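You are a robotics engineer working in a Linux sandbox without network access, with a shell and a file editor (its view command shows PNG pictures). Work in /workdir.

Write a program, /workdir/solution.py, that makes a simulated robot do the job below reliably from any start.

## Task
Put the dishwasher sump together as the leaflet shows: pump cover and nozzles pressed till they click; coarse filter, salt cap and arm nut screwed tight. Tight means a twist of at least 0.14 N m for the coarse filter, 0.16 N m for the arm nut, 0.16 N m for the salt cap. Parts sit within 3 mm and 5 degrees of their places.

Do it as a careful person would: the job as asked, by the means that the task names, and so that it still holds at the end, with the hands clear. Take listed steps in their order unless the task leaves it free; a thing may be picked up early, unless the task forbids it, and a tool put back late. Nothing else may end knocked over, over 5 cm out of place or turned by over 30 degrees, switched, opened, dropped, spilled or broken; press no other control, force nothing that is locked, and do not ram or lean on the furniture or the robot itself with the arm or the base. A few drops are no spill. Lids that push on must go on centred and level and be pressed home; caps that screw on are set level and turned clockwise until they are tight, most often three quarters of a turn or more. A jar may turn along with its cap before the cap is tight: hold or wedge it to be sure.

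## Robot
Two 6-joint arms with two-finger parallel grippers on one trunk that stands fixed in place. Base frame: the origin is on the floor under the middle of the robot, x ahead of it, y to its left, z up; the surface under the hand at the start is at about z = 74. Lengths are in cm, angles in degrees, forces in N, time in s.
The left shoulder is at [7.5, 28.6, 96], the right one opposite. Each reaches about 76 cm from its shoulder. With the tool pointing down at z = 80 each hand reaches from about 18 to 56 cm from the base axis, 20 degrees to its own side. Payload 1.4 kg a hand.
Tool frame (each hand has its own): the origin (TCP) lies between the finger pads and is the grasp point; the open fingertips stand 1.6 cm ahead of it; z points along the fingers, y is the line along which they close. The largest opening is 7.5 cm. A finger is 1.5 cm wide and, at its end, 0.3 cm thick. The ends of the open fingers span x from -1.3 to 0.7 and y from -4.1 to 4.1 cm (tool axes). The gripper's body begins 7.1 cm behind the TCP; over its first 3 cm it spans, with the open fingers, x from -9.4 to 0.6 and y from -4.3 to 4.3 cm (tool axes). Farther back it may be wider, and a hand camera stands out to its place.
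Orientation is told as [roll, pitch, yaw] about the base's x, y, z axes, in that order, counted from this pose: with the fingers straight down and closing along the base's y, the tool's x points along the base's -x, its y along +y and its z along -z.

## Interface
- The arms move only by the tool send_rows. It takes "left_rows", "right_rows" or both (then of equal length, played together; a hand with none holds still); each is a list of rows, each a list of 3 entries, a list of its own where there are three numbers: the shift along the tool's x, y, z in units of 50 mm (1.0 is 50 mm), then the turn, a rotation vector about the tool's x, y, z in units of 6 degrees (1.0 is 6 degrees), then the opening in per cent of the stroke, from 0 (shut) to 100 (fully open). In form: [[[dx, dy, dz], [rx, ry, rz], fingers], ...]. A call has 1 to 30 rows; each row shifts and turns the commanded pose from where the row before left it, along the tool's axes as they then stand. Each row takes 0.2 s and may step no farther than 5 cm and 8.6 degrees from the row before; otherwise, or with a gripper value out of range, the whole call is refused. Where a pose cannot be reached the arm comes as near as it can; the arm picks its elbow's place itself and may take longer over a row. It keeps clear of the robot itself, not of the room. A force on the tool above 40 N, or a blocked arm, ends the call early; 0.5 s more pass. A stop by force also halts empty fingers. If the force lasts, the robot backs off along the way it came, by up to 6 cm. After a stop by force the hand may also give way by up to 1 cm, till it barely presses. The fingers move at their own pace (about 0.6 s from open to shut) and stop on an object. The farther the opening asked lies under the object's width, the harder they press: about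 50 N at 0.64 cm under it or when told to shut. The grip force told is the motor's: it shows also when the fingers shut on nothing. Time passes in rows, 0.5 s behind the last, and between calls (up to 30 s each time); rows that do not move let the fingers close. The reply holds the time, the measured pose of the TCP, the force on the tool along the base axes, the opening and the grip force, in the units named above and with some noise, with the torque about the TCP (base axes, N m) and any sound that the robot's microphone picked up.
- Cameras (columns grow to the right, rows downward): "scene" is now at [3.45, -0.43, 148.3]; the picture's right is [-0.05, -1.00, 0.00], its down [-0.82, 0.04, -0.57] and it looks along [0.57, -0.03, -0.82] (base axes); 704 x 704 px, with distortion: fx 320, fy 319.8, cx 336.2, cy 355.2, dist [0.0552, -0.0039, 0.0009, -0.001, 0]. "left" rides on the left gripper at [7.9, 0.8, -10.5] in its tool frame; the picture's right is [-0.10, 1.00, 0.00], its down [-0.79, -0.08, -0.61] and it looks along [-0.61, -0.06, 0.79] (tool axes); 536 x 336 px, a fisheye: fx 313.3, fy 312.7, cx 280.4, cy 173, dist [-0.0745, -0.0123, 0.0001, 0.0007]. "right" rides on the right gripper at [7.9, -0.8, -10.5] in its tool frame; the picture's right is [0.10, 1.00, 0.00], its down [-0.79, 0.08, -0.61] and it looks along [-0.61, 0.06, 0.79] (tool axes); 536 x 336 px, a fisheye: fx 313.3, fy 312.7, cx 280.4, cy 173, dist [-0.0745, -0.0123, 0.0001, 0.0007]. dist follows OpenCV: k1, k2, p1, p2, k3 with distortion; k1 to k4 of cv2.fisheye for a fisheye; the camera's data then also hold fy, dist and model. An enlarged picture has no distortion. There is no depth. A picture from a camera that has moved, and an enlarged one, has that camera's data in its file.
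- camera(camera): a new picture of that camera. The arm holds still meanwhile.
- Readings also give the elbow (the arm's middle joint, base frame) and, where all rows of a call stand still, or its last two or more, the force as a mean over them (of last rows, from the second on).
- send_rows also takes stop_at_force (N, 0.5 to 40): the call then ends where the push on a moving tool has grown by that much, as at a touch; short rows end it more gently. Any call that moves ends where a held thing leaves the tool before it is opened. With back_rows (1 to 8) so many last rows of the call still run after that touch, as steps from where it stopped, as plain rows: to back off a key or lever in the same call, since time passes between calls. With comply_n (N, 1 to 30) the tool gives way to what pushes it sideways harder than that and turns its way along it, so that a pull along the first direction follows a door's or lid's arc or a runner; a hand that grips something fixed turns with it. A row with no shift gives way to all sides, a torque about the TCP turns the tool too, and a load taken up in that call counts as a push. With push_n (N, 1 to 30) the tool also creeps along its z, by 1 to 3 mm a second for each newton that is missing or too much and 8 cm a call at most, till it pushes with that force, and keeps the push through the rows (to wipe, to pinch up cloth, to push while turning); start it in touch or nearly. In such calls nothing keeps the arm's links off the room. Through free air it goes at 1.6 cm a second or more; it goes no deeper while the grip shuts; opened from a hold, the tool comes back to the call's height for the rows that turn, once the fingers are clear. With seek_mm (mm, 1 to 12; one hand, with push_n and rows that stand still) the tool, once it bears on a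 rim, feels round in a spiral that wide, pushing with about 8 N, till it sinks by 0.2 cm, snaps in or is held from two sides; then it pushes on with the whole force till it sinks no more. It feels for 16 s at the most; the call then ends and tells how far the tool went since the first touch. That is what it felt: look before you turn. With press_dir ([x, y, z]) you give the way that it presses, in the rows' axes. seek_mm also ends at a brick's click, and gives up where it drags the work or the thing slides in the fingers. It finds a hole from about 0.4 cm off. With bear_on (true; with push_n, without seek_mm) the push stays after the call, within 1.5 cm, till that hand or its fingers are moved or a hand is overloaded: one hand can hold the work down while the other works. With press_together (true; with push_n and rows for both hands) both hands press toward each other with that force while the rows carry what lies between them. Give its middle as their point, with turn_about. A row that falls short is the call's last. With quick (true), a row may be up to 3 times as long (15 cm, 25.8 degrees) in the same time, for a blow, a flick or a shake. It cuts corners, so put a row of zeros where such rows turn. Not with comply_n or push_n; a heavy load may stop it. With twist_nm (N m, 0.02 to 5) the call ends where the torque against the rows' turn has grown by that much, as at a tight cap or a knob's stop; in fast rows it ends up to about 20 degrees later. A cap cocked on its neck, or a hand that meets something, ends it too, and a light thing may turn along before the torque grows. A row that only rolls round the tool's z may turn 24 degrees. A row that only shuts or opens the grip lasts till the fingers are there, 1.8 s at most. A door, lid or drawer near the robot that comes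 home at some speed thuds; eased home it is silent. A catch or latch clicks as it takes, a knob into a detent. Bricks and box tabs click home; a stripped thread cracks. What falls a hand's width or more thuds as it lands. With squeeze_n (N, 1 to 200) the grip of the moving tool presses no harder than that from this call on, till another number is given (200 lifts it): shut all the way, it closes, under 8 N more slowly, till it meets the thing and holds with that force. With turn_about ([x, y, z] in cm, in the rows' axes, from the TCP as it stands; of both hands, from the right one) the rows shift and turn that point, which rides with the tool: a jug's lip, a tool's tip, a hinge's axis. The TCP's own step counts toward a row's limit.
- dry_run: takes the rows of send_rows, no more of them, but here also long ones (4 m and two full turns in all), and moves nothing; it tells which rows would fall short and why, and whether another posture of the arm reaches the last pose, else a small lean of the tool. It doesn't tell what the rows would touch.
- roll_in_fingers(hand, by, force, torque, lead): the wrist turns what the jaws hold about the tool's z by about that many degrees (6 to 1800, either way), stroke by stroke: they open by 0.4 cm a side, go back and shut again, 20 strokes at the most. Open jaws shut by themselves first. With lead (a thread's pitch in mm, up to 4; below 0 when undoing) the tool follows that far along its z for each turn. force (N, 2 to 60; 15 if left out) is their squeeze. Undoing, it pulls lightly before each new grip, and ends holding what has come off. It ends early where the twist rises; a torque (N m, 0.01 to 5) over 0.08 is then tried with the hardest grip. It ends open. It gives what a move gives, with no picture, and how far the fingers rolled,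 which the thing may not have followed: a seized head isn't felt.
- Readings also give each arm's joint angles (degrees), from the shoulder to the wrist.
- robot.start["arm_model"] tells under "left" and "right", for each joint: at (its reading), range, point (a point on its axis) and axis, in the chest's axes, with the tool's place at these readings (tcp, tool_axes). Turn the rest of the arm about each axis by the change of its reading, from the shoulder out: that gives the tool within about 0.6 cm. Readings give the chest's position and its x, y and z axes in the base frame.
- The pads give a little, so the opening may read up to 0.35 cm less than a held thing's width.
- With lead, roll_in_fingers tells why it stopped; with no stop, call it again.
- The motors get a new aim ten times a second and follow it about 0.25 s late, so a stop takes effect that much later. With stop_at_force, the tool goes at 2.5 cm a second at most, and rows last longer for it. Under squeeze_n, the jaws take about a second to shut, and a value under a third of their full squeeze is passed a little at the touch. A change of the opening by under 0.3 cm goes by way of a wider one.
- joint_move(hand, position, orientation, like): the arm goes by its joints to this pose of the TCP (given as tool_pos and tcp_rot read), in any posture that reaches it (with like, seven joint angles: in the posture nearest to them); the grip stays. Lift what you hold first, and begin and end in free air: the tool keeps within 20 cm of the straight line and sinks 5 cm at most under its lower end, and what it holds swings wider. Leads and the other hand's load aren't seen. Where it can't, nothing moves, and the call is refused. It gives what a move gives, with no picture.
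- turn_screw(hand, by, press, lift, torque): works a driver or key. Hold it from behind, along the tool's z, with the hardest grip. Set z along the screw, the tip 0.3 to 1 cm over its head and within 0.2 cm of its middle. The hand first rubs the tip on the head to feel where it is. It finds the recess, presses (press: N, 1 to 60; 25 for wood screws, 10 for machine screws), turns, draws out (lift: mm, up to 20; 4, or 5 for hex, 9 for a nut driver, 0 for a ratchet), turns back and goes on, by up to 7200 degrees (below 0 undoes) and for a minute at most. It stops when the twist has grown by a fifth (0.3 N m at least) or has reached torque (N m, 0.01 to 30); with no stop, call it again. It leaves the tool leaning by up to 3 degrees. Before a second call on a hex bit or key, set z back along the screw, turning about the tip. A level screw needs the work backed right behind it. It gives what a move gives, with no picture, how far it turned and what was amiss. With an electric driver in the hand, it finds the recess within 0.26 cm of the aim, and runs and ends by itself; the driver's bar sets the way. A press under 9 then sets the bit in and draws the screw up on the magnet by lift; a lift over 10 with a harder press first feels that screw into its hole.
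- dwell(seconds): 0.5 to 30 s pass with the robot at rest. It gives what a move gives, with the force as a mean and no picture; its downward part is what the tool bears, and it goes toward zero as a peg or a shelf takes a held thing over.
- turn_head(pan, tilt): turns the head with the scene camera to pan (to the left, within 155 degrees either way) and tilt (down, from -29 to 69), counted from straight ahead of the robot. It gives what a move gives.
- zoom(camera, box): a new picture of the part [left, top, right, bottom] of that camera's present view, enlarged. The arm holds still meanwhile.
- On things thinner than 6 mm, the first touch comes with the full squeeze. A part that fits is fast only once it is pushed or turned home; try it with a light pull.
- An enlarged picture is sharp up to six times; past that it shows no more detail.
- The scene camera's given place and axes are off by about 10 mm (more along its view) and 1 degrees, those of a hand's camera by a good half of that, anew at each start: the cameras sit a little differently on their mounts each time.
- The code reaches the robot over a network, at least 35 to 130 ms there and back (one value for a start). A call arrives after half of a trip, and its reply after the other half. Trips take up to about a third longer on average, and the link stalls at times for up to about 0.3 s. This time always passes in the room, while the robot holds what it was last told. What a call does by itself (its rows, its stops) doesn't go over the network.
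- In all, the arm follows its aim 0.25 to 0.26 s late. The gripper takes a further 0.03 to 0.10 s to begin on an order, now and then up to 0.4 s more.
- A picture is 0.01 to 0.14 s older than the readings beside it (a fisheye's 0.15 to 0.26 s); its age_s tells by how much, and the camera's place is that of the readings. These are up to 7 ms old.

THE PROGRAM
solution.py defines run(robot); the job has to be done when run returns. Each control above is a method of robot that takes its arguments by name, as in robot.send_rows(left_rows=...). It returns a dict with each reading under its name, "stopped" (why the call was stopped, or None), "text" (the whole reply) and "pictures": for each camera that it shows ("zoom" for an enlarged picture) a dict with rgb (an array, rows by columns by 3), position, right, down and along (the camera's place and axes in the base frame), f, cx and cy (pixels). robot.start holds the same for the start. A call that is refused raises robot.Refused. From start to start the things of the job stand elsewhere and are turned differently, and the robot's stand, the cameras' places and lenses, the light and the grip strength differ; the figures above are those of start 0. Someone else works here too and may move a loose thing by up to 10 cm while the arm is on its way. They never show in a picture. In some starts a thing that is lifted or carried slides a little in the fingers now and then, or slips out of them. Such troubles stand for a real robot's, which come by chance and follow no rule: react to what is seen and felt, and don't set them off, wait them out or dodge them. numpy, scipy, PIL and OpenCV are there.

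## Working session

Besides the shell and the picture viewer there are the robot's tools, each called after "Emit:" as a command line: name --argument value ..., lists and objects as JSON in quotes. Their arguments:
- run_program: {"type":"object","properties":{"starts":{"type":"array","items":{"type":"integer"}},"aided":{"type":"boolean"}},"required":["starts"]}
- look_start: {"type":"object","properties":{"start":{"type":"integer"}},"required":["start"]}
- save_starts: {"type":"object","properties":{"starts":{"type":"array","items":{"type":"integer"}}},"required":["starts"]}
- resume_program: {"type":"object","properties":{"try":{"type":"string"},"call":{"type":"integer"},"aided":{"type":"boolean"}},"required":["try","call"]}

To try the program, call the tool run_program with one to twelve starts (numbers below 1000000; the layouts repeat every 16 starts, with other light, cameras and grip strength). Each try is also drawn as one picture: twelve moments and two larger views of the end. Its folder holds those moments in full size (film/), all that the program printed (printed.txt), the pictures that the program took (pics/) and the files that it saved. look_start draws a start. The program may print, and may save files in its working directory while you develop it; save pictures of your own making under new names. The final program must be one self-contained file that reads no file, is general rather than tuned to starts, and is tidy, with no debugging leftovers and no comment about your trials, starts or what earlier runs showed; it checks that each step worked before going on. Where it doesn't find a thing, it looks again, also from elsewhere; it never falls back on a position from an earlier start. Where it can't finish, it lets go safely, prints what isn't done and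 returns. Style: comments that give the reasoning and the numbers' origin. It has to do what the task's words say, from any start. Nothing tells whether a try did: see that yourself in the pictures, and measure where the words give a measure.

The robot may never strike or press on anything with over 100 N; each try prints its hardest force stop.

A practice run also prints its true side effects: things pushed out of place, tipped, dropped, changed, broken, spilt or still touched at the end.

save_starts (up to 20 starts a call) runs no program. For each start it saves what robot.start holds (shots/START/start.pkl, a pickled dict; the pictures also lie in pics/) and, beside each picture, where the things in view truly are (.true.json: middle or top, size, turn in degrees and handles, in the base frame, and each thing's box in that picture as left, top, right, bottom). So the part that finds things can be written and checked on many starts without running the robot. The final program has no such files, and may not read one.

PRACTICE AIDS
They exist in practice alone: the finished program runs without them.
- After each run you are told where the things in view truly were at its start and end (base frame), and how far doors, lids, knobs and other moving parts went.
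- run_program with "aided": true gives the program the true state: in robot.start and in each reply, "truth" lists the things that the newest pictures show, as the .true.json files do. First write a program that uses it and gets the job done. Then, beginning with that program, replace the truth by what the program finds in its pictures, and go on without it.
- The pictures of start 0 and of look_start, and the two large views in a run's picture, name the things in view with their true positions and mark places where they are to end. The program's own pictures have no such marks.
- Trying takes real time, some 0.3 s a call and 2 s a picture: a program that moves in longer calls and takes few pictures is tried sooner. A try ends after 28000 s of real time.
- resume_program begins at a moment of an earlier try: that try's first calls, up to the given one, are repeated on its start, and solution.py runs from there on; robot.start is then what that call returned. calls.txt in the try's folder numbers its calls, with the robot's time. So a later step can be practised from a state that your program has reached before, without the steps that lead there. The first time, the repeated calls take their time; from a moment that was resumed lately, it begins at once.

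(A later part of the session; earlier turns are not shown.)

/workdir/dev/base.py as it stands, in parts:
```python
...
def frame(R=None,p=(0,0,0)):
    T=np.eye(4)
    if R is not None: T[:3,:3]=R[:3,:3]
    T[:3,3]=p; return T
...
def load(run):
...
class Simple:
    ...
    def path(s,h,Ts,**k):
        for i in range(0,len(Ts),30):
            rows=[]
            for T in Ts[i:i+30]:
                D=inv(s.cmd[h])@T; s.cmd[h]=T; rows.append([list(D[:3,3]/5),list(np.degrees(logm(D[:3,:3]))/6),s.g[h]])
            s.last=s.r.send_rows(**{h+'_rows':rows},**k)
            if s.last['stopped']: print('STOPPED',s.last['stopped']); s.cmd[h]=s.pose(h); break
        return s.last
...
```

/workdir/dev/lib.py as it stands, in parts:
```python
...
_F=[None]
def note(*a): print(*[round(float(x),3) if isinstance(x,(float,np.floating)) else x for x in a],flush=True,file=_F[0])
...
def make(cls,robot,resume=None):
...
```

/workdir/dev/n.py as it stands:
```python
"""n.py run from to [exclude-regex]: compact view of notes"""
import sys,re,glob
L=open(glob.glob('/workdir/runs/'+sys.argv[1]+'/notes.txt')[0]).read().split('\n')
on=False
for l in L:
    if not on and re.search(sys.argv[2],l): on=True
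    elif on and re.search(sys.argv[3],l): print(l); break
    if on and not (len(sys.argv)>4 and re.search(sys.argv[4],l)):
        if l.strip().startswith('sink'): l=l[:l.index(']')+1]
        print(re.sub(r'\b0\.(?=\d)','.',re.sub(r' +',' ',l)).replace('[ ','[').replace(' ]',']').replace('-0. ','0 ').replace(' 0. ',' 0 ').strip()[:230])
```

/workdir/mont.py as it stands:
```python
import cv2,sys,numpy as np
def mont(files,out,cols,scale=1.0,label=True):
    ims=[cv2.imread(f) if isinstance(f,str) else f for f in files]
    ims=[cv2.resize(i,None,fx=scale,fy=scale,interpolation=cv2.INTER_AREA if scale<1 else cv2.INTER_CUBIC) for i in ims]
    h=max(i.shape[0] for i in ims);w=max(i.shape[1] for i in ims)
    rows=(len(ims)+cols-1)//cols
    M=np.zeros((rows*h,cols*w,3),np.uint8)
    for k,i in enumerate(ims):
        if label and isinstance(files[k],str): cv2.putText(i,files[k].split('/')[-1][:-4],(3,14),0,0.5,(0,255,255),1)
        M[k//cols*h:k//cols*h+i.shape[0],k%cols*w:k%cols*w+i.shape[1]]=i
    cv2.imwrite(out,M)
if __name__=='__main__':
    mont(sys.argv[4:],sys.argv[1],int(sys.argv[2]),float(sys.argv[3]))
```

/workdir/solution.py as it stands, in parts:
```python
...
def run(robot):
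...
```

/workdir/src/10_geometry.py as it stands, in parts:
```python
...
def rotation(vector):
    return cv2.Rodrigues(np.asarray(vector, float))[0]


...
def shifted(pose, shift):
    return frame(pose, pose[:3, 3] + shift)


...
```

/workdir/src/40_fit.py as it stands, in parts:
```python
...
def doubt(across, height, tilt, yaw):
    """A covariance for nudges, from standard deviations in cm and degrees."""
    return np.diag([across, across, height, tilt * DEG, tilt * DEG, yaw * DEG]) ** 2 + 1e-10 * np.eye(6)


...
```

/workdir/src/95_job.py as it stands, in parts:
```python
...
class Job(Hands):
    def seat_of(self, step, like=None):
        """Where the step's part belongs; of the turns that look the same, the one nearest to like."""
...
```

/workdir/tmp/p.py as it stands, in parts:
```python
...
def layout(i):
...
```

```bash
        thing, seat = arm.load, self.seat_of(step)
        thing.pose = upright(*seat[:2, 3], np.clip(arm.held[2, 3], seat[2, 3], seat[2, 3] + step.thread), yaw_of(arm.held))
        pitch, start = stroke_for(arm, thing, thing.grips[1 if thing.period else 0], self.models(thing))
        note("SCREW", pitch / DEG, start / DEG)
        tight = False
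        for self.strokes in range(1, round(2 * step.thread / step.lead * 2 * np.pi / STROKE) + 4):
            self.regrip(arm, thing, pitch, start)
            angle = -25 * DEG if tight else wrapped(start - STROKE - arm.yaw)
            stopped = self.swing(arm, seat[:3, 3], angle, (1.5 if tight else 5) * DEG, twist_nm=TIGHT, squeeze_n=45)
            gone = wrapped(yaw_of(thing.pose) - yaw_of(arm.held))
            note("  stroke", gone / DEG, arm.twist, arm.force, arm.width, truth(self.robot.camera(camera=arm.side), thing) if self.strokes % 4 == 0 or stopped else "")
            height = max(thing.pose[2, 3] - step.lead * gone / (2 * np.pi), seat[2, 3])
            thing.pose = upright(*seat[:2, 3], height, yaw_of(arm.held))
            if tight and stopped:
                return
            tight = stopped
        raise Mishap(f"the {thing.name} does not get tight")

    def misfit(self, step):
        """By how much the part is off its seat, as a share of the 3 mm and 5 degrees allowed."""
        pose = self.things[step.part].pose
        seat, middle = self.seat_of(step, pose), self.things[step.part].shape.middle
        shift = apply(pose, middle) - apply(seat, middle)
        turn = norm(offset(pose, seat)[3:]) if step.part != "valve ball" else 0
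        note("SEATED", step.part, shift, offset(pose, seat)[3:] / DEG, truth(self.robot.last, self.things[step.part]))
        return max(norm(shift[:2]) / 0.3, abs(shift[2]) / 0.3, turn / (5 * DEG))

    def check(self, arm, step):
        """Looks, if need be from two places, whether the part sits as it should."""
        thing, seen = self.things[step.part], False
        for again in (False, True):
            if again:
                self.travel(arm, nudged(arm.pose, np.r_[turned(arm.yaw) @ (-1, 0, 2), 0, 0, 0]))
            if self.sight_placed(arm, thing, doubt(0.2, 0.3, 1.5, 3)):
                seen = True
                if self.misfit(step) < 1:
                    return
        raise Mishap(f"the {thing.name} does not sit right" if seen else f"the {thing.name} is not seen on its seat")

    def straighten(self):
        """Turns the nozzle arm, which runs freely on its spindle, along the sump as the leaflet shows."""
        bar, arm = self.things["nozzle arm"], self.arms["right"]
        step = next(step for step in STEPS if step.part == bar.name)
        grips = [Grip(2.45, 0.4, RIB_SIDES, side * (INNER_HOLE + OUTER_HOLE) / 2) for side in (-1, 1)]
        for _ in range(5):
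            self.take_turn(arm)
            yaw = arm.bearing(bar.centre)
            self.travel(arm, frame(leaning(yaw, 22 * DEG), bar.centre + turned(yaw) @ (-4, 0, 9)))
            if not any(self.sight_placed(arm, bar, doubt(0.1, 0.1, 0.7, spread)) for spread in (4, 15)):
                bar.pose = bar.pose @ upright(0, 0, 0, 36 * DEG)    # look for it farther round
                continue
            seat = self.seat_of(step, bar.pose)
            angle = wrapped(yaw_of(seat) - yaw_of(bar.pose))
            note("STRAIGHT", angle / DEG)
            if abs(angle) < 2.5 * DEG:
                return
            plan = planned(self.arms.values(), bar, bar.pose, self.models(bar), grips=grips)
            if not plan.arm:
                break
            self.take_hold(plan, bar)
            for _ in range(2):
                plan.arm.make_up(plan.arm.pose[:3, 3], height=0)
                self.swing(plan.arm, seat[:3, 3], np.clip(wrapped(yaw_of(seat) - yaw_of(plan.arm.held)), -0.2, 0.2), DEG)
            self.let_go(plan.arm)
        raise Mishap("the nozzle arm does not lie along the sump")

    def bring(self, step):
        """Gets the part into a hand that can seat it. Gives that arm and the seat, turned to suit it."""
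        thing = self.things[step.part]
        self.look_round(thing)
        for _ in range(5):
            plan, taken, place = self.next_move(thing, shifted(self.seat_of(step), UP * step.thread), step.thread > 0)
            self.pick(plan, taken)
            if place is None:
                return plan.arm, self.seat_of(step, plan.seat)
            self.put_down(plan.arm, place)
        raise Mishap(f"the {thing.name} cannot be taken so that it can be seated")

    def fit(self, step):
        thing = self.things[step.part]
        if thing.fast:
            plan = planned(self.arms.values(), thing, thing.pose, self.models(thing))
            if not plan.arm:
                raise Mishap(f"no hand can get at the {thing.name}")
            arm = plan.arm
            self.take_hold(plan, thing)
        else:
            arm, seat = self.bring(step)
            self.lower(arm, seat, step)
        if step.thread:
            self.screw(arm, step)
        elif not step.clicks:
            self.land(arm, self.seat_of(step, arm.held))
        self.let_go(arm)
        thing.pose = self.seat_of(step, thing.pose)
        self.check(arm, step)
        self.loose.remove(thing)

    def look_round(self, wanted):
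        for arm in self.arms.values():
            self.park(arm)
        self.survey()
        if wanted.pose is None:
            raise Mishap(f"the {wanted.name} is not to be seen")

    def clear_hands(self):
        """Leaves both hands empty and parked; what one still carries is put down on the mat."""
        for arm in self.arms.values():
            if arm.load and not arm.load.fast and arm.width > 0.2:
                self.lift(arm, 3)
                with contextlib.suppress(Mishap):
                    self.sight_load(arm)
                place = self.free_place(arm, arm.load, inv(arm.hold), arm.width)[1]
                if place is not None:
                    self.put_down(arm, place)
            if arm.opening == 0:
                if arm.load and not arm.load.fast:
                    arm.load.pose = None
                arm.release()
            self.park(arm)

    def begin(self):
        for arm in self.arms.values():
            self.park(arm)
            arm.find_mount()
        self.find_sump()

    def persist(self, task):
        """Whether the task worked, at once or with cleared hands and a fresh look."""
        for attempt in range(ATTEMPTS):
            try:
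                if attempt:
                    self.clear_hands()
                task()
                return True
            except (Mishap, self.robot.Refused) as trouble:
                print(f"Setback: {trouble}.")
                note("MISHAP", trouble, self.robot.n)
        return False

    def run(self):
        tasks = [("finding the sump", self.begin)]
        for step in STEPS:
            if step.mate != "sump":
                tasks.append(("", self.straighten))
            tasks.append((step.part, functools.partial(self.fit, step)))
        tasks.append(("laying the nozzle arm along the sump", self.straighten))
        tasks = tasks[-getattr(self, "left", 99):]    #dev
        while tasks and self.persist(tasks[0][1]):
            del tasks[0]
            self.left = len(tasks); checkpoint(self, tasks[0][0] if tasks else "end")    #dev
        self.persist(self.clear_hands)
        print("Not done: " + ", ".join(name for name, _ in tasks if name) if tasks else "The sump is put together.")


def run(robot):
    Job(robot).run()
E
python - <<'E'
import sys; sys.path.insert(0,'dev')
from ed import *
edit('85_bench.py',"            if thing.pose is not None and not any(","            if thing.pose is not None and not thing.fast and not any(")
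edit('/workdir/dev/lib.py',"done=[t.name for t in getattr(J,'done',[])]","loose=[t.name for t in J.loose],fast=[t.name for t in J.things.values() if t.fast],left=J.left",
"        J.done=[J.things[n] for n in d['done']]","        J.loose=[J.things[n] for n in d['loose']]; J.left=d['left']\n        for n in d['fast']: J.things[n].fast=True",
"'t=%.0f cpu=%.0f'%(time.time()-J.t0,time.process_time())","'t=%.0f cpu=%.0f sim=%.0f'%(time.time()-J.t0,time.process_time(),J.robot.last.get('time_s',0))")
E
cat > tmp/p.py <<'E'
import sys; sys.path.insert(0,'/workdir/dev')
from lib import *
import lib
lib._F[0]=open('/dev/null','w')
def layout(i):
    R=type('R',(),dict(start=pickle.load(open(f'/workdir/shots/{i}/start.pkl','rb')))); J=Job(R); seen={}
    for f in glob.glob(f'/workdir/shots/{i}/pics/*.true.json'):
        d=json.load(open(f)); d=d if isinstance(d,list) else d.get('things',d)
        for t in d: seen[t['name'],tuple(t['centre'])]=t
    for t in seen.values():
        for k in J.things.values():
            if k.name.rstrip(' 12')==t['name'] and k.pose is None:
                k.pose=upright(*t['centre'][:2],t['foot_top_z'][0],t['yaw']*DEG)@upright(*((.5,-.5,0) if k.name=='flat sieve' else (0,0,0))); break
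    J.sump.pose=upright(48.98,-7.23,74,-np.pi/2)
    if i<12:
        P=pickle.load(open(f'/workdir/tmp/lay{i}.pkl','rb'))
        for n,k in J.things.items():
            if n in P and (k.pose is None or 'nozzle ' in n): k.pose=J.sump.pose@inv(P['sump'])@P[n]
    return J
if __name__=='__main__':
  for i in map(int,sys.argv[1:]):
    J=layout(i); t=time.time(); o=[]
    for s in STEPS:
        k=J.things[s.part]; tag=s.part.split()[-1][:3] if s.mate=='sump' and 'filter' not in s.part else s.part[:3]
        if k.pose is None: o.append(tag+':?')
        else:
          for r in range(4):
            try: p,w,place=J.next_move(k,shifted(J.seat_of(s),UP*s.thread),s.thread>0)
            except Mishap as e: o.append(tag+':NONE'); break
            o.append(f"{tag}:{'' if place is None else 'F' if w is k else 'B('+w.name+')'}{p.arm.side[0]}{p.cost:.0f}/{np.arccos(-p.grasp[2,2])/DEG:.0f}")
            if place is None: break
            w.pose=place
        k.pose=J.seat_of(s); J.loose.remove(k)
        if s.thread and i<2: o.append(str(np.round(np.array(stroke_for(p.arm,k,k.grips[1 if k.period else 0],J.models(k)))/DEG)))
    print(i,*o,round(time.time()-t,1),flush=True)
    if i==0:
        bar=J.things['nozzle arm']; P=bar.pose
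        for y in (-80,-40,-20,-5,5,20,40):
            p=planned(J.arms.values(),bar,P@upright(0,0,0,y*DEG),J.models(bar),grips=[Grip(2.45,.4,RIB_SIDES,s*6.55) for s in(-1,1)]); print(y,round(p.cost,1),p.arm and p.arm.side,end='; ')
E
(python tmp/p.py 0 1 2 3 4 5 6 7 & python tmp/p.py 8 9 10 11 12 13 14 15; wait)
```

```text
8 bal:r5/21 imp:r2/27 cov:Fl10/54 cov:l2/27 sie:l3/27 fin:l8/36 coa:l3/30 cap:Fr8/48 cap:r2/15 rin:r4/18 arm:r2/27 nut:r2/21 gre:r5/21 gre:r5/15 yel:r6/24 yel:r5/15 2.9
0 bal:r5/21 imp:r2/27 cov:l2/27 sie:l3/27 fin:l3/33 coa:Fl6/45 coa:l3/30 [30. 10.] cap:Fr7/45 cap:r2/15 [14. 70.] rin:r4/18 arm:r2/30 nut:r2/21 [22. 70.] gre:r5/24 gre:r4/21 yel:r5/27 yel:r4/18 3.7
9 bal:r5/21 imp:r2/27 cov:l7/36 sie:l3/27 fin:l4/36 coa:l3/30 cap:Fr8/48 cap:r2/15 rin:r4/18 arm:r2/27 nut:r2/21 gre:r5/21 gre:r4/18 yel:r6/24 yel:r4/18 1.9
-80 0.1 right; -40 0.7 right; -20 4.4 right; -5 3.0 right; 5 4.2 right; 20 8.1 right; 40 1.8 left; 1 bal:r5/21 imp:r3/27 cov:l2/27 sie:l1/27 fin:l3/27 coa:l3/30 [30. 10.] cap:Fr9/51 cap:r2/15 [14. 70.] rin:r4/18 arm:r2/27 nut:r2/21 [22. 70.] gre:r7/21 gre:r4/21 yel:r5/27 yel:r4/18 2.3
10 bal:r5/21 imp:r2/27 cov:l3/30 sie:l3/27 fin:l6/36 coa:l5/36 cap:Fr14/54 cap:r2/15 rin:r4/18 arm:r1/21 nut:r2/21 gre:r5/24 gre:r5/15 yel:r6/24 yel:r4/18 2.3
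2 bal:r5/21 imp:r2/27 cov:l6/33 sie:l3/27 fin:l3/30 coa:l3/30 cap:r7/36 rin:r4/18 arm:r2/30 nut:r2/21 gre:r5/24 gre:r4/18 yel:r5/27 yel:r4/18 1.0
11 bal:r5/21 imp:r4/27 cov:l3/27 sie:l3/30 fin:l4/36 coa:Fl5/45 coa:l3/30 cap:r2/21 rin:r4/18 arm:r2/30 nut:r2/21 gre:r5/24 gre:r7/12 yel:r5/24 yel:r5/15 1.5
3 bal:r5/21 imp:r3/27 cov:Fl11/51 cov:l2/27 sie:l3/27 fin:l3/30 coa:l3/30 cap:Fr7/45 cap:r2/15 rin:r4/18 arm:r3/36 nut:r2/21 gre:r5/21 gre:r6/12 yel:r7/24 yel:r5/12 2.8
12 bal:r5/21 imp:r2/27 cov:l5/36 sie:l2/27 fin:l3/30 coa:Fl11/57 coa:l3/30 cap:Fr10/51 cap:r2/15 rin:r4/18 arm:r2/24 nut:r2/21 gre:r5/24 gre:r4/21 yel:r5/27 yel:r4/18 3.0
13 bal:r5/21 imp:r2/27 cov:l2/27 sie:l2/27 fin:l6/36 coa:l3/30 cap:r5/36 rin:r4/18 arm:r2/30 nut:r2/21 gre:r5/24 gre:r4/21 yel:r5/27 yel:r4/18 0.8
4 bal:r5/21 imp:r2/27 cov:l2/27 sie:l3/27 fin:l3/33 coa:l3/30 cap:Fr7/45 cap:r2/15 rin:r4/18 arm:r2/27 nut:r2/21 gre:r5/24 gre:r5/18 yel:r5/24 yel:r4/18 2.1
14 bal:r4/21 imp:r3/27 cov:l2/27 sie:l3/27 fin:l2/27 coa:l4/36 cap:r4/33 rin:r2/18 arm:r1/21 nut:r1/21 gre:r5/21 gre:r2/18 yel:r3/27 yel:r2/15 0.8
5 bal:r5/21 imp:r2/27 cov:Fl11/57 cov:l2/27 sie:l2/27 fin:l2/27 coa:Fl8/51 coa:l3/30 cap:Fr7/45 cap:r2/15 rin:r4/18 arm:r2/24 nut:r2/21 gre:r5/24 gre:r4/18 yel:r5/27 yel:r4/18 4.3
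6 bal:r5/21 imp:r2/27 cov:l2/27 sie:r2/18 fin:l4/36 coa:l3/30 cap:r7/36 rin:r4/18 arm:r1/18 nut:r2/21 gre:r6/21 gre:r4/18 yel:r7/24 yel:r5/15 1.1
7 bal:r5/21 imp:r2/27 cov:l2/27 sie:l3/27 fin:l7/36 coa:l3/30 cap:r7/36 rin:r4/18 arm:r2/30 nut:r2/21 gre:r5/21 gre:r4/21 yel:r5/24 yel:r4/18 1.0
15 bal:r4/21 imp:r2/27 cov:Fl7/45 cov:l2/27 sie:l3/24 fin:Fl6/45 fin:l2/27 coa:l3/30 cap:B(nozzle arm)r1/21 cap:Fr12/51 cap:r2/15 rin:r2/18 arm:r1/18 nut:r1/21 gre:r3/24 gre:r2/18 yel:r3/27 yel:r2/15 5.9which: no git in (/usr/local/sbin:/usr/local/bin:/usr/sbin:/usr/bin:/sbin:/bin)
```

```bash
cd /workdir && cat > tmp/fake.py <<'E'
import sys; sys.path.insert(0,'/workdir/dev'); sys.path.insert(0,'/workdir/tmp')
from p import *
lib._F[0]=open('/workdir/tmp/fake.txt','w')
class Fake:
    class Refused(Exception): pass
    def __init__(s,J):
        s.J=J; s.start=J.robot.start; s.r=dict(s.start); s.P={h:a.read for h,a in J.arms.items()}; s.n=0; s.turn=collections.Counter(); s.t=0; s.pics=0; s.last=s.r
    def send_rows(s,twist_nm=None,squeeze_n=None,**k):
        (h,rows),=k.items(); h=h[:-5]; a=s.J.arms[h]; r=s.r; r.update(stopped=None,text='',heard=''); s.n+=1; s.t+=.2*len(rows)+.6; assert 0<len(rows)<31; json.dumps(rows)
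        st=a.load and next(x for x in STEPS if x.part==a.load.name)
        for d,w,g in rows:
            assert norm(d)<=1 and norm(w)*6<=8.6 and 0<=g<=100,(d,w,g)
            s.P[h]=s.P[h]@frame(rotation(np.array(w)*6*DEG),np.array(d)*5)
            if twist_nm:
                s.turn[st.part]+=norm(w)*6
                if s.turn[st.part]>360*st.thread/st.lead: r['stopped']='the torque grew'; break
        P=s.P[h]
        if st:
            seat=s.J.seat_of(st); L=P@a.hold; z=L[2,3]-seat[2,3]-max(0,st.thread-s.turn[st.part]/360*st.lead)
            if norm((L-seat)[:2,3])<1 and (z<0 or s.turn[st.part]): P=shifted(P,-UP*z); r['heard']='snap' if z<-1 and st.clicks else ''
            elif L[2,3]<TABLE: P=shifted(P,UP*(TABLE-L[2,3]))
        r[h+'_tool_pos']=P[:3,3]; r[h+'_tcp_rot']=Rotation.from_matrix(P[:3,:3]@DOWN).as_euler('xyz',degrees=True)
        if g>0: r[h+'_gripper_width']=g*.075
        elif squeeze_n==22:
            f=sys._getframe(3).f_locals; r[h+'_gripper_width']=(f.get('plan') or f.get('grip')).width-.1
        return dict(r)
    def joint_move(s,hand,position,orientation,like): s.P[hand]=frame(rot(orientation),position); return dict(s.r,stopped=None)
    def camera(s,camera): return s.r
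class V: 
    def __init__(s): s.pose=np.eye(4)
def look(s,p): s.robot.pics+=1; return V()
Arm.look=look; lib.fitted=lambda views,parts,guess,prior,others=(),tries=3: Fit(guess,.9,doubt(.02,.02,.1,.1),100); lib.checkpoint=lambda J,t: note('CK',t,J.robot.t,J.robot.n,J.robot.pics)
Job.begin=lambda s:None; Job.survey=lambda s,*a:None
for i in map(int,sys.argv[1:]):
    J=layout(i); R=J.robot=Fake(J)
    for a in J.arms.values(): a.robot=R
    J.run(); print(i,R.t,R.n,R.pics)
E
python tmp/fake.py 5 15; grep -c . tmp/fake.txt; grep -E "CK|MISH|BLOCK" tmp/fake.txt | head -24 | cut -c1-60
```

```text
Setback: the pump cover does not go on.
Setback: the pump cover does not go on.
Setback: the pump cover does not go on.
Setback: the pump cover does not go on.
Setback: the pump cover does not go on.
Setback: the pump cover does not go on.
Not done: pump cover, flat sieve, fine filter, coarse filter, salt cap, thrust ring, nozzle arm, arm nut, green nozzle 1, green nozzle 2, yellow nozzle 1, yellow nozzle 2, laying the nozzle arm along the sump
5 876.0000000000003 403 147
Setback: the pump cover does not go on.
Setback: the pump cover does not go on.
Setback: the pump cover does not go on.
Setback: the pump cover does not go on.
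Setback: the pump cover does not go on.
Setback: the pump cover does not go on.
Not done: pump cover, flat sieve, fine filter, coarse filter, salt cap, thrust ring, nozzle arm, arm nut, green nozzle 1, green nozzle 2, yellow nozzle 1, yellow nozzle 2, laying the nozzle arm along the sump
15 956.8000000000015 439 147
1818
CK valve ball 0 0 0
PICK valve ball right 5.454 21.0 [ 50.5 -46.6  75.1]
CK pump impeller 41.4 20 11
PICK pump impeller right 2.323 27.0 [ 42.2 -33.9  75.3]
CK pump cover 77.2 39 20
PICK pump cover left 11.314 57.0 [74.9 29.5 74. ]
PICK pump cover left 2.111 27.0 [49. 36. 74.]
  BLOCKED 0.6 (0, 0, 0)
  BLOCKED 0.6 (0, 0, 0)
  BLOCKED 0.6 (-0.2, 0, 0)
  BLOCKED 0.6 (0.2, 0, 0)
  BLOCKED 0.6 (0, 0.2, 0)
  BLOCKED 0.6 (0, -0.2, 0)
MISHAP the pump cover does not go on 104
PICK pump cover left 1.985 27.0 [34.  -1.5 74. ]
  BLOCKED 0.6 (0, 0, 0)
  BLOCKED 0.6 (0, 0, 0)
  BLOCKED 0.6 (-0.2, 0, 0)
  BLOCKED 0.6 (0.2, 0, 0)
  BLOCKED 0.6 (0, 0.2, 0)
  BLOCKED 0.6 (0, -0.2, 0)
MISHAP the pump cover does not go on 162
PICK pump cover left 1.985 27.0 [34.  -1.5 74. ]
  BLOCKED 0.6 (0, 0, 0)
```

```bash
cd /workdir && sed -i "s/^        P=s.P\[h\]$/        P=nudged(s.P[h],-a.thrust); P=shifted(P,UP*a.thrust[2])/" tmp/fake.py && python tmp/fake.py 5 15; grep -E "CK|MISH|BLOCK" tmp/fake.txt | grep -v PICK| head -22 | cut -c1-60 | tr '\n' ';'; grep -m3 "bear 3" tmp/fake.txt
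```

```text
The sump is put together.
5 1303.5999999999929 649 193
The sump is put together.
15 1334.1999999999932 672 198
CK valve ball 0 0 0;CK pump impeller 41.4 20 11;CK pump cover 77.2 39 20;CK flat sieve 143.2 71 36;CK fine filter 185.8 95 47;CK coarse filter 224.4 117 58;CK salt cap 547.6 290 82;CK thrust ring 713.6 369 100;CK nozzle arm 752.8 392 111;CK arm nut 791.6 414 122;CK  1126.4 570 139;CK green nozzle 1 1129.8 572 141;CK  1169.6 590 152;CK green nozzle 2 1171.0 591 154;CK  1212.8 609 165;CK yellow nozzle 1 1214.4 610 167;CK  1252.6 628 178;CK yellow nozzle 2 1254.2 629 180;CK laying the nozzle arm along the sump 1297.8 647 191;CK end 1299.6 648 193;CK valve ball 0 0 0;CK pump impeller 40.2 20 11;   bear 3 [ 0.  0.  0.  0. -0. -0.] [ 0.6 -0.4 -0.8]
   bear 3 [-0.   0.   0.7  0.   0.   0. ] [ 0.6 -0.4 -0.8]
   bear 3 [ 0.   -0.    0.65  0.    0.    0.  ] [ 0.3 -0.4  0.5]
```

```bash
cd /workdir && cat > solution.py <<'E'
import sys; sys.path.insert(0,'/workdir/dev')
from lib import *
def run(robot):
    make(Job,robot).run()
E
cp solution.py dev/full.py
```

```text
(no output)
```

Emit:
run_program --starts '[5,15,12,2]' --aided true

```text
start 5: the program ran to its end; ended at 1592 s after 945 calls; force stops 0; side effects: none; picture: runs/017_start5/film.png
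truly, at the start (base frame, cm): pump impeller middle [42.2, -33.9, 76.3], turned -57.0 degrees; valve ball middle [50.5, -46.6, 76.0], turned 33.0 degrees; flat sieve middle [39.5, 25.2, 76.0], turned -58.0 degrees; fine filter middle [56.8, 11.6, 77.0], turned -102.0 degrees; thrust ring middle [45.2, -38.4, 75.7], turned -57.0 degrees; nozzle arm middle [59.9, -36.6, 75.0], turned -92.0 degrees; pump cover middle [74.9, 29.5, 75.5], turned -105.0 degrees; coarse filter middle [70.5, 15.8, 77.6], turned -114.0 degrees; arm nut middle [48.0, -42.8, 76.0], turned -57.0 degrees; yellow nozzle middle [42.0, -45.5, 75.6], turned -57.0 degrees; green nozzle middle [36.6, -37.1, 75.6], turned -57.0 degrees; green nozzle middle [44.8, -49.7, 75.6], turned -57.0 degrees; yellow nozzle middle [39.3, -41.3, 75.6], turned -57.0 degrees; salt cap middle [67.5, -49.0, 74.9], turned -124.0 degrees; sieve rest middle [38.8, 26.2, 74.7], turned -58.0 degrees; peg board middle [44.0, -41.3, 74.9], turned -57.0 degrees
truly, at the end (base frame, cm): flat sieve middle [49.0, -4.0, 79.8], turned -90.0 degrees; fine filter middle [48.4, -4.5, 78.4], turned -123.0 degrees; thrust ring middle [50.8, -10.8, 83.4], turned -12.0 degrees; nozzle arm middle [50.8, -10.8, 84.8], turned -84.0 degrees; coarse filter middle [48.5, -4.5, 79.7], turned 71.0 degrees; arm nut middle [50.8, -10.8, 86.7], turned 13.0 degrees; yellow nozzle middle [51.7, -19.1, 85.5], turned -29.0 degrees; green nozzle middle [51.3, -15.5, 85.5], turned -16.0 degrees; green nozzle middle [50.3, -6.0, 85.5], turned -1.0 degrees; yellow nozzle middle [39.3, -41.3, 75.6], turned -57.0 degrees; salt cap middle [45.0, -17.8, 80.2], turned 116.0 degrees; marker ball middle [42.0, 55.0, 76.5], turned -90.0 degrees; brass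 thumb nut middle [44.5, 49.5, 75.7], turned -90.0 degrees; peg board middle [44.0, -41.2, 74.9], turned -57.0 degrees; marker ball middle [42.0, 60.0, 76.5], turned -90.0 degrees; marker ball middle [47.0, 55.0, 76.5], turned -90.0 degrees
Setback: the fine filter is not where it was.
Setback: the yellow nozzle 1 does not sit right.
Setback: the yellow nozzle 1 does not sit right.
Setback: the yellow nozzle 1 does not sit right.
Setback: the yellow nozzle 1 does not sit right.
Setback: the yellow nozzle 1 does not sit right.
Setback: the yellow nozzle 1 does not sit right.
Not done: yellow nozzle 1, yellow nozzle 2, laying the nozzle arm along the sump

start 15: the program ran to its end; ended at 238 s after 109 calls; force stops 0; side effects: none; picture: runs/017_start15/film.png
truly, at the start (base frame, cm): pump impeller middle [47.4, -31.0, 76.3], turned -80.0 degrees; valve ball middle [50.0, -46.0, 76.0], turned 10.0 degrees; flat sieve middle [37.2, 24.2, 76.0], turned -86.0 degrees; fine filter middle [64.8, 5.7, 77.0], turned -81.0 degrees; thrust ring middle [48.3, -36.3, 75.7], turned -80.0 degrees; nozzle arm middle [57.6, -34.9, 75.0], turned -91.0 degrees; pump cover middle [70.1, 26.9, 75.5], turned -124.0 degrees; coarse filter middle [59.1, 23.6, 77.6], turned -130.0 degrees; arm nut middle [49.2, -41.5, 76.0], turned -80.0 degrees; yellow nozzle middle [42.6, -41.7, 75.6], turned -80.0 degrees; green nozzle middle [40.9, -31.9, 75.6], turned -80.0 degrees; green nozzle middle [43.5, -46.6, 75.6], turned -80.0 degrees; yellow nozzle middle [41.8, -36.8, 75.6], turned -80.0 degrees; salt cap middle [73.6, -43.2, 74.9], turned -105.0 degrees; sieve rest middle [37.1, 25.4, 74.7], turned -86.0 degrees; brass thumb nut middle [44.5, 49.5,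 75.7], turned -90.0 degrees
truly, at the end (base frame, cm): pump impeller middle [51.2, 1.8, 76.2], turned -40.0 degrees; valve ball middle [45.4, 2.5, 76.5], turned 28.0 degrees; flat sieve middle [37.2, 24.2, 76.0], turned -86.0 degrees; fine filter middle [64.8, 5.7, 77.0], turned -81.0 degrees; thrust ring middle [48.3, -36.3, 75.7], turned -80.0 degrees; nozzle arm middle [57.6, -34.9, 75.0], turned -91.0 degrees; pump cover middle [66.1, 18.3, 75.5], turned -124.0 degrees; coarse filter middle [59.1, 23.6, 77.6], turned -130.0 degrees; arm nut middle [49.2, -41.5, 76.0], turned -80.0 degrees; yellow nozzle middle [42.6, -41.7, 75.6], turned -80.0 degrees; green nozzle middle [40.9, -31.9, 75.6], turned -80.0 degrees; green nozzle middle [43.5, -46.6, 75.6], turned -80.0 degrees; yellow nozzle middle [41.8, -36.8, 75.6], turned -80.0 degrees; salt cap middle [73.6, -43.2, 74.9], turned -105.0 degrees; marker ball middle [42.0, 55.0, 76.5], turned -90.0 degrees; brass thumb nut middle [44.5, 49.5, 75.7], turned -90.0 degrees
Setback: the pump cover is not where it was.
Setback: the pump cover is not where it was.
Setback: the pump cover is not where it was.
Setback: the pump cover is not where it was.
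Setback: the pump cover is not where it was.
Setback: the pump cover is not where it was.
Not done: pump cover, flat sieve, fine filter, coarse filter, salt cap, thrust ring, nozzle arm, arm nut, green nozzle 1, green nozzle 2, yellow nozzle 1, yellow nozzle 2, laying the nozzle arm along the sump

start 12: the program ran to its end; ended at 1638 s after 949 calls; force stops 0; side effects: none; picture: runs/017_start12/film.png
truly, at the start (base frame, cm): pump impeller middle [51.4, -31.0, 76.3], turned -113.0 degrees; valve ball middle [45.4, -44.9, 76.0], turned -23.0 degrees; flat sieve middle [40.2, 26.2, 76.0], turned -62.0 degrees; fine filter middle [59.7, 14.9, 77.0], turned -58.0 degrees; thrust ring middle [49.2, -35.9, 75.7], turned -113.0 degrees; nozzle arm middle [59.5, -37.0, 75.0], turned -90.0 degrees; pump cover middle [66.0, 28.6, 75.5], turned -64.0 degrees; coarse filter middle [72.8, 12.5, 77.6], turned -80.0 degrees; arm nut middle [47.2, -40.7, 76.0], turned -113.0 degrees; yellow nozzle middle [41.6, -37.3, 75.6], turned -113.0 degrees; green nozzle middle [45.5, -28.1, 75.6], turned -113.0 degrees; green nozzle middle [39.6, -41.9, 75.6], turned -113.0 degrees; yellow nozzle middle [43.5, -32.7, 75.6], turned -113.0 degrees; salt cap middle [69.2, -53.2, 74.9], turned -91.0 degrees; sieve rest middle [39.6, 27.3, 74.7], turned -62.0 degrees; peg board middle [46.2, -36.6, 74.9], turned -113.0 degrees
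truly, at the end (base frame, cm): flat sieve middle [49.0, -4.0, 79.8], turned -89.0 degrees; fine filter middle [48.4, -4.5, 78.4], turned -126.0 degrees; thrust ring middle [50.8, -10.8, 83.4], turned -84.0 degrees; nozzle arm middle [50.8, -10.8, 84.8], turned -98.0 degrees; coarse filter middle [48.5, -4.5, 79.7], turned 63.0 degrees; arm nut middle [50.8, -10.8, 86.7], turned -45.0 degrees; yellow nozzle middle [41.5, -37.2, 75.6], turned -113.0 degrees; green nozzle middle [51.5, -6.1, 85.4], turned -103.0 degrees; green nozzle middle [50.1, -15.6, 85.5], turned -73.0 degrees; yellow nozzle middle [43.4, -32.6, 75.6], turned -113.0 degrees; salt cap middle [45.0, -17.8, 80.2], turned -171.0 degrees; marker ball middle [42.0, 55.0, 76.5], turned -90.0 degrees; brass thumb nut middle [44.5, 49.5, 75.7], turned -90.0 degrees; marker ball middle [42.0, 60.0, 76.5], turned -90.0 degrees; marker ball middle [47.0, 55.0, 76.5], turned -90.0 degrees; peg board middle [46.1, -36.5, 74.9], turned -113.0 degrees
Setback: the fine filter does not go on.
Setback: the green nozzle 2 does not sit right.
Setback: the green nozzle 2 does not sit right.
Setback: the green nozzle 2 does not sit right.
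Setback: the green nozzle 2 does not sit right.
Setback: the green nozzle 2 does not sit right.
Setback: the green nozzle 2 does not sit right.
Not done: green nozzle 2, yellow nozzle 1, yellow nozzle 2, laying the nozzle arm along the sump

start 2: the program ran to its end; ended at 1476 s after 852 calls; force stops 0; side effects: none; picture: runs/017_start2/film.png
truly, at the start (base frame, cm): pump impeller middle [43.2, -28.7, 76.3], turned -79.0 degrees; valve ball middle [46.2, -43.6, 76.0], turned 11.0 degrees; flat sieve middle [38.2, 21.5, 76.0], turned -74.0 degrees; fine filter middle [59.8, 13.2, 77.0], turned -102.0 degrees; thrust ring middle [44.2, -34.0, 75.7], turned -79.0 degrees; nozzle arm middle [62.8, -28.2, 75.0], turned -83.0 degrees; pump cover middle [65.8, 32.4, 75.5], turned -64.0 degrees; coarse filter middle [54.9, 24.0, 77.6], turned -107.0 degrees; arm nut middle [45.3, -39.1, 76.0], turned -79.0 degrees; yellow nozzle middle [38.7, -39.5, 75.6], turned -79.0 degrees; green nozzle middle [36.7, -29.7, 75.6], turned -79.0 degrees; green nozzle middle [39.7, -44.4, 75.6], turned -79.0 degrees; yellow nozzle middle [37.7, -34.6, 75.6], turned -79.0 degrees; salt cap middle [63.0, -54.1, 74.9], turned -65.0 degrees; peg board middle [42.1, -36.2, 74.9], turned -79.0 degrees; sieve rest middle [37.9, 22.7, 74.7], turned -74.0 degrees
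truly, at the end (base frame, cm): flat sieve middle [49.0, -4.0, 79.8], turned -90.0 degrees; fine filter middle [48.6, -4.4, 78.4], turned -135.0 degrees; thrust ring middle [50.8, -10.8, 83.4], turned -52.0 degrees; nozzle arm middle [50.8, -10.8, 84.8], turned -90.0 degrees; coarse filter middle [48.5, -4.5, 79.7], turned 45.0 degrees; arm nut middle [50.8, -10.8, 86.7], turned -19.0 degrees; yellow nozzle middle [50.8, -19.4, 85.5], turned -51.0 degrees; green nozzle middle [50.8, -15.6, 85.5], turned -60.0 degrees; green nozzle middle [50.8, -6.0, 85.5], turned -19.0 degrees; yellow nozzle middle [50.8, -2.4, 85.4], turned -28.0 degrees; salt cap middle [45.0, -17.8, 80.2], turned -176.0 degrees; brass thumb nut middle [44.5, 49.5, 75.7], turned -90.0 degrees; marker ball middle [42.0, 55.0, 76.5], turned -90.0 degrees; peg board middle [42.0, -36.2, 74.9], turned -79.0 degrees; sieve rest middle [37.9, 22.8, 74.7], turned -74.0 degrees; marker ball middle [47.0, 55.0, 76.5], turned -90.0 degrees
Setback: the coarse filter is not where it was.
The sump is put together.
```

```bash
cd /workdir; for s in 2 5 12; do echo == $s; grep -E "SEATED|BLOCK|MISH|STRAI|lost|!!" runs/017_start$s/notes.txt | grep -v "torque grew" | sed -E 's/ +/ /g; s/\b0\././g; s/\[\(.*//; s/SEATED //' | head -42 | cut -c1-75 | tr '\n' ';'; echo; grep CK runs/017_start$s/notes.txt | grep -v -E "PICK|BLOCK" | tail -1; done; python dev/n.py 017_start15 'CK.*cover' XXX | head -20 | cut -c1-130
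```

```text
== 2
valve ball [ .03 -.02 -.05] [ .01 .02 -. ] ;pump impeller [.01 .01 .06] [-.02 .08 -. ] ; !! ['heard: snap'];pump cover [-. -. -.04] [-.05 .55 1.08] ;flat sieve [.07 .09 .02] [-.18 -.11 -.23] ; BLOCKED .5 (0, 0, 0); BLOCKED .5 (0, 0, 0); BLOCKED .5 (-.2, 0, 0); BLOCKED .5 (.2, 0, 0);fine filter [-.07 .1 .04] [.4 .38 . ] ;MISHAP the coarse filter is not where it was 225;survey: lost coarse filter;coarse filter [.01 .01 .09] [-.1 .14 -. ] ;salt cap [-.03 -.02 .11] [ .07 .35 -. ] ;thrust ring [-.06 -.03 . ] [-.09 .23 . ] ;nozzle arm [-.17 -.04 .02] [ .08 -.8 -.09] ;arm nut [ .01 .02 -.02] [-.12 .23 . ] ;STRAIGHT -.143; !! ['heard: snap'];green nozzle 1 [-.18 .01 .17] [-3.1 -.47 -. ] ;STRAIGHT -.163; !! ['heard: snap'];green nozzle 2 [ .26 -.09 .07] [ 2.65 -.4 . ] ;STRAIGHT 3.524;STRAIGHT -.388; BLOCKED .7 (0, 0, 0); !! ['heard: snap'];yellow nozzle 1 [-.13 -.05 .14] [-3.31 -.47 -. ] ;STRAIGHT -.323; !! ['heard: snap'];yellow nozzle 2 [-.02 -.07 .1 ] [ 3.28 -.74 -. ] ;STRAIGHT -.075;
CK 851 end t=2219 cpu=219 sim=0
== 5
 BLOCKED .5 (0, 0, 0); BLOCKED .5 (0, 0, 0); BLOCKED .5 (-.2, 0, 0); BLOCKED .5 (.2, 0, 0);valve ball [-.01 -.01 .02] [ .01 -.01 -. ] ;pump impeller [-.02 -.01 .06] [ .2 -.02 . ] ; !! ['heard: snap'];pump cover [-.01 . -.05] [-.06 .25 1.74] ;flat sieve [.06 .01 .08] [ .19 .47 -.19] ;MISHAP the fine filter is not where it was 205;survey: lost fine filter;fine filter [ .05 -.06 .02] [-.31 -.08 -. ] ;coarse filter [-.03 .03 .09] [ .02 .16 -. ] ;salt cap [-.04 -.05 .19] [ .18 .44 -. ] ;thrust ring [-.04 .01 .04] [-.05 .33 -. ] ;nozzle arm [.03 .05 .15] [ .05 -.68 -.51] ;arm nut [.02 .06 .13] [-.29 .06 -. ] ;STRAIGHT .441; !! ['heard: snap'];green nozzle 1 [ .19 -.03 .22] [-2.66 -.54 . ] ;STRAIGHT -1.799; !! ['heard: snap'];green nozzle 2 [.04 .04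 .15] [ 2.08 -.3 . ] ;STRAIGHT -1.385; BLOCKED .7 (0, 0, 0); !! ['heard: snap'];yellow nozzle 1 [-.27 -.1 .35] [-3.28 -.88 -. ] ;yellow nozzle 1 [-.36 -.13 .14] [-3.28 -.44 . ] ;MISHAP the yellow nozzle 1 does not sit right 863;yellow nozzle 1 [-.44 -.15 .06] [-4.59 -.92 -. ] ;yellow nozzle 1 [-.43 -.13 .05] [-4.55 -.86 . ] ;MISHAP the yellow nozzle 1 does not sit right 879;yellow nozzle 1 [-.53 -.1 .22] [-5.85 -1.05 . ] ;yellow nozzle 1 [-.55 -.12 .27] [-6.06 -1.11 -. ] ;MISHAP the yellow nozzle 1 does not sit right 896;yellow nozzle 1 [-.55 -.09 .26] [-6.99 -1.31 -. ] ;yellow nozzle 1 [-.53 -.12 .08] [-6.76 -1.3 . ] ;MISHAP the yellow nozzle 1 does not sit right 912;yellow nozzle 1 [-.6 -.09 .21] [-7.54 -1.37 . ] ;yellow nozzle 1 [-.64 -.05 .35] [-7.91 -1.47 -. ] ;MISHAP the yellow nozzle 1 does not sit right 928;yellow nozzle 1 [-.63 -.11 .26] [-7.49 -1.32 -. ] ;
CK 814 yellow nozzle 1 t=1988 cpu=200 sim=0
== 12
valve ball [ .01 -. -.02] [ . .01 -. ] ;pump impeller [-.07 -.04 .01] [.14 .15 . ] ; !! ['heard: snap'];pump cover [-.01 -. -.04] [-.04 .46 2.67] ;flat sieve [-.06 .06 .04] [-.07 .13 -.09] ; BLOCKED .5 (0, 0, 0); BLOCKED .5 (0, 0, 0); BLOCKED .5 (-.2, 0, 0); BLOCKED .5 (.2, 0, 0); BLOCKED .5 (0, .2, 0); BLOCKED .5 (0, -.2, 0);MISHAP the fine filter does not go on 220;fine filter [-.04 -.02 .08] [ .06 .04 -. ] ;coarse filter [. .01 .08] [-.03 .23 -. ] ;salt cap [-.03 -. .09] [ . .35 -. ] ;thrust ring [-.03 .02 -.01] [-.07 .27 -. ] ;nozzle arm [-.04 -.02 .01] [ .03 -.77 .05] ;arm nut [-.04 . .17] [-.06 .21 -. ] ;STRAIGHT .307; BLOCKED .7 (0, 0, 0); !! ['heard: snap'];green nozzle 1 [-.32 .05 -.03] [-3.03 .81 -. ] ;green nozzle 1 [-.3 .01 -.09] [-2.96 .7 . ] ;STRAIGHT 11.488;STRAIGHT .909; !! ['heard: snap'];green nozzle 2 [ .48 -.08 -.04] [ 2.53 -.64 . ] ;green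 nozzle 2 [ .28 -.12 -.05] [ 2.36 -.85 . ] ;MISHAP the green nozzle 2 does not sit right 867;green nozzle 2 [ .43 -.11 . ] [ 2.47 -.38 -. ] ;green nozzle 2 [ .43 -.12 . ] [ 2.55 -.33 . ] ;MISHAP the green nozzle 2 does not sit right 883;green nozzle 2 [ .62 -.11 -.04] [ 1.05 .13 -. ] ;green nozzle 2 [ .6 -.19 .01] [ 1.31 -.03 . ] ;MISHAP the green nozzle 2 does not sit right 899;green nozzle 2 [ .62 -.14 -.01] [ 2.14 -.37 -. ] ;green nozzle 2 [ .62 -.14 -. ] [ 2.21 -.48 . ] ;MISHAP the green nozzle 2 does not sit right 916;green nozzle 2 [ .6 -.1 -.05] [ 1.76 -.2 . ] ;green nozzle 2 [ .58 -.17 .03] [ 1.94 -.36 . ] ;MISHAP the green nozzle 2 does not sit right 932;green nozzle 2 [ .78 -.2 -.01] [2.36 .29 . ] ;
CK 832 green nozzle 2 t=2112 cpu=208 sim=0
CK 74 pump cover t=233 cpu=44 sim=0
options [(inf, 'pump cover'), (np.float64(10.1), 'pump cover')]
PICK pump cover left 7.095 45.0 [70.49 26.67 74.]
sight sump .832 1181 [.28 -1.47 .62 -1.91 -2.1 1.08]
sight sump .843 1168 [-.01 -.07 .27 -.23 .1 .19]
sight pump cover .367 249 [.24 -4.71 -.23 -3.56 -2.83 -7.01]
MISHAP the pump cover is not where it was 83
survey: lost pump cover
survey pump cover .805 (array([66.42, 18.08, 74.]), 56)
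options [(np.float64(5.1), 'pump cover')]
PICK pump cover left 5.083 36.0 [66.42 18.08 74.]
sight pump cover .213 338 [1.5 -2.42 1.44 -3.02 0 22.14]
MISHAP the pump cover is not where it was 88
options [(np.float64(5.1), 'pump cover')]
PICK pump cover left 5.083 36.0 [66.42 18.08 74.]
sight pump cover .481 100 [.71 .35 .27 1.06 .75 -5.17]
MISHAP the pump cover is not where it was 93
options [(np.float64(5.1), 'pump cover')]
PICK pump cover left 5.083 36.0 [66.42 18.08 74.]
sight pump cover .232 53 [.2 -.08 -.28 2.01 3.44 2.17]
```

```bash
cd /workdir && python mont.py tmp/a.png 4 0.7 $(ls runs/017_start15/*pumpcover* | head -4) $(ls runs/017_start12/*greennozzle2* | sed -n '5,6p') $(ls runs/017_start5/*yellownozzle1* | sed -n '7p')  $(ls runs/017_start5/*sump* | tail -2 | head -1); python dev/n.py 017_start12 'PICK fine' 'MISH' 'sight sump' | head -40 | cut -c1-90;  python dev/n.py 017_start12 'PICK green nozzle 1' 'PICK green' 'load' | cut -c1-110
```

```text
PICK fine filter left 2.63 30.0 [61.81 14.55 74.]
sight fine filter .836 417 [-.02 -.18 -.13 .1 .69 -.08]
sight fine filter .849 442 [-.02 .01 .11 .02 .24 -0.]
at grasp 0 [.02 -.04 -.04 .02 .06 -.12] 46.218
shut 5.59 5.67
load fine filter .882 381 [.01 -.09 -.01 .15 .27 .37] 5.59
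load fine filter .905 382 [0. -.01 .01 -.01 .02 .06] 5.59
sink 6.50 [.07 .04 6.59 .45 -.28 .05]
sink 5.85 [.07 -.13 5.97 .06 .03 -.13]
load fine filter .906 382 [0. 0 0 -.01 0 .02] 5.59
sink 5.50 [-.06 .07 5.36 -.09 .24 .02]
sink 5.25 [-.1 .01 5.27 -.08 .25 -.08]
sink 5.10 [-.1 .04 5.12 -.02 .34 -.07]
sink 4.50 [.08 -.08 4.71 -.06 .16 -.01]
bear 2.5 [-.18 .28 3.16 1.1 1.32 -.08] [-.3 .4 -.1]
sink 2.00 [.1 .02 2.24 -.26 -.26 .14]
sink 1.35 [.18 -.15 2.13 -.43 -.63 .08]
load fine filter .929 311 [0. 0 -.01 0 -.08 -.02] 5.59
sink 1.00 [.2 -.08 1.44 -.52 -.74 .12]
sink .75 [.13 -.05 .96 -.59 -.68 .07]
sink .60 [-.05 .04 .46 -.1 -.17 .14]
sink .00 [-.02 -.02 .33 -.16 -.24 .13]
bear 2.5 [-.02 -.04 .28 -.1 -.17 .24] [-1.1 1.5 2.3]
BLOCKED .5 (0, 0, 0)
sink 1.35 [-.01 .04 1.47 .41 .18 -.06]
load fine filter .926 299 [0. 0 .01 .01 .03 0.] 5.59
sink 1.00 [.06 -.03 1.43 .26 -.11 -.04]
sink .75 [.14 -.03 1.09 0 -.28 .01]
sink .60 [.14 -.06 .8 -.12 -.43 .01]
sink .00 [.13 -.16 .31 -.44 -.55 -.1]
bear 2.5 [.05 -.17 .24 -.45 -.55 -.2] [-.4 1.1 3.8]
BLOCKED .5 (0, 0, 0)
sink 1.35 [-.02 -.11 1.66 .17 .2 -.19]
load fine filter .925 303 [0. 0 0 0 0 0.] 5.59
sink 1.00 [.28 .01 1.12 -.09 -.05 .08]
sink .75 [-.06 -.04 .56 -.04 .05 -.02]
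sink .00 [.06 -.11 .38 -.28 -.26 -.03]
bear 2.5 [-.09 -.03 .33 -.22 -.19 .18] [-.2 1.2 1.6]
BLOCKED .5 (-.2, 0, 0)
sink 1.35 [0. -.04 1.71 .23 .06 -.02]
PICK green nozzle 1 right 4.459 21.0 [41.74 -42.4 74.6]
sight green nozzle 1 .925 183 [0. 0 .06 -.23 .35 -.01]
sight green nozzle 1 .909 179 [-.03 -.01 -.05 -.07 .4 0.]
at grasp 0 [.07 0 .04 -.18 -.07 .13] 28.989
shut 1.4 1.5
sight sump .729 308 [-.16 .08 -.03 .35 .02 .24]
mate .869 552 [-.04 .03 .15 -.76 -.27 -.19]
sink 2.20 [.21 -.09 2.54 .04 -.13 .07]
sink 1.55 [.08 -.02 1.74 .02 .07 .18]
sight sump .81 245 [.07 .05 -.07 .03 0 .08]
mate .835 562 [.06 -.01 -.11 .64 .29 .4]
sink 1.20 [-.07 -.01 1.25 .24 .12 .03]
sink .95 [-.01 .02 .83 .13 .19 0.]
sink .20 [.09 .06 .47 .25 -.19 .01]
bear 3 [.07 .05 .33 -.27 -.03 .13] [.1 -.8 4.1]
bear 6 [.03 .01 .22 -.15 -.1 .06] [-1.48 -.54 6.45]
bear 9 [.04 0 .12 -.17 0 .06] [-.71 .06 9.99]
bear 12 [.07 -.01 .03 -.23 .19 .06] [-1.46 -.5 13.33]
bear 15 [.14 .04 -.08 -.17 0 .07] [.46 -.58 18.3]
bear 18 [.26 .05 -.17 0 -.26 0.] [-1.24 -.67 21.21]
BLOCKED .7 (0, 0, 0)
sink 1.55 [.02 -.05 1.91 -.07 .13 -.08]
sight sump .751 263 [.05 -.06 0 .1 .01 -.14]
mate .85 558 [-.02 .03 .06 -.19 -.05 -6.39]
sink 1.20 [.13 -.12 1.06 .12 .18 -.06]
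sink .95 [-.06 .12 .9 .22 .21 .08]
sink .80 [-.05 .09 .9 .22 .21 .08]
sink .20 [.1 -.03 .52 .07 -.25 -.04]
bear 3 [-.14 .01 .25 -.09 .33 -.04] [-.4 1.1 1.9]
bear 6 [-.16 -.01 .03 -.08 .33 -.04] [-1.18 -.35 4.53]
!! ['heard: snap']
bear 9 [-.18 -.02 -.47 -.22 .81 .06] [.64 .44 7.73]
sight sump .72 366 [0 .01 .04 .01 -.14 .21]
placed green nozzle 1 .88 181 [-.34 -.01 -.02 -3.03 .81 -0.]
SEATED green nozzle 1 [-.32 .05 -.03] [-3.03 .81 -0.] [([49.9, -15.4, 85.5], [84.4, 86.5], 3, -77.0)]
sight sump .826 354 [-.03 -.02 -.02 -.17 .1 -.03]
placed green nozzle 1 .89 185 [.03 -.03 -.07 .07 -.11 .02]
SEATED green nozzle 1 [-.3 .01 -.09] [-2.96 .7 0.] [([49.9, -15.4, 85.5], [84.4, 86.5], 3, -77.0)]
CK 812 t=2068 cpu=202 sim=0
sight sump .727 439 [-.08 .06 -.02 -.07 .04 .16]
placed nozzle arm .872 489 [.01 .03 -.04 -.09 .17 -5.]
STRAIGHT 11.488
sight nozzle arm .854 361 [.04 -.23 .09 -.05 .54 .39]
sight nozzle arm .847 359 [-.04 0 -.04 .1 .65 0.]
at grasp 2 [-.05 -.04 -.19 -.06 .3 .04] 44.886
shut 2.47 2.45
sight sump .784 431 [.01 -.06 0 -.12 .01 -.07]
placed nozzle arm .866 499 [.04 .05 -.02 .18 -.82 -.98]
STRAIGHT .909
CK 832 green nozzle 2 t=2112 cpu=208 sim=0
options [(np.float64(4.6), 'green nozzle 2')]
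PICK green nozzle 2 right 4.598 24.0 [ 47.66 -28.59  74.6 ]
```

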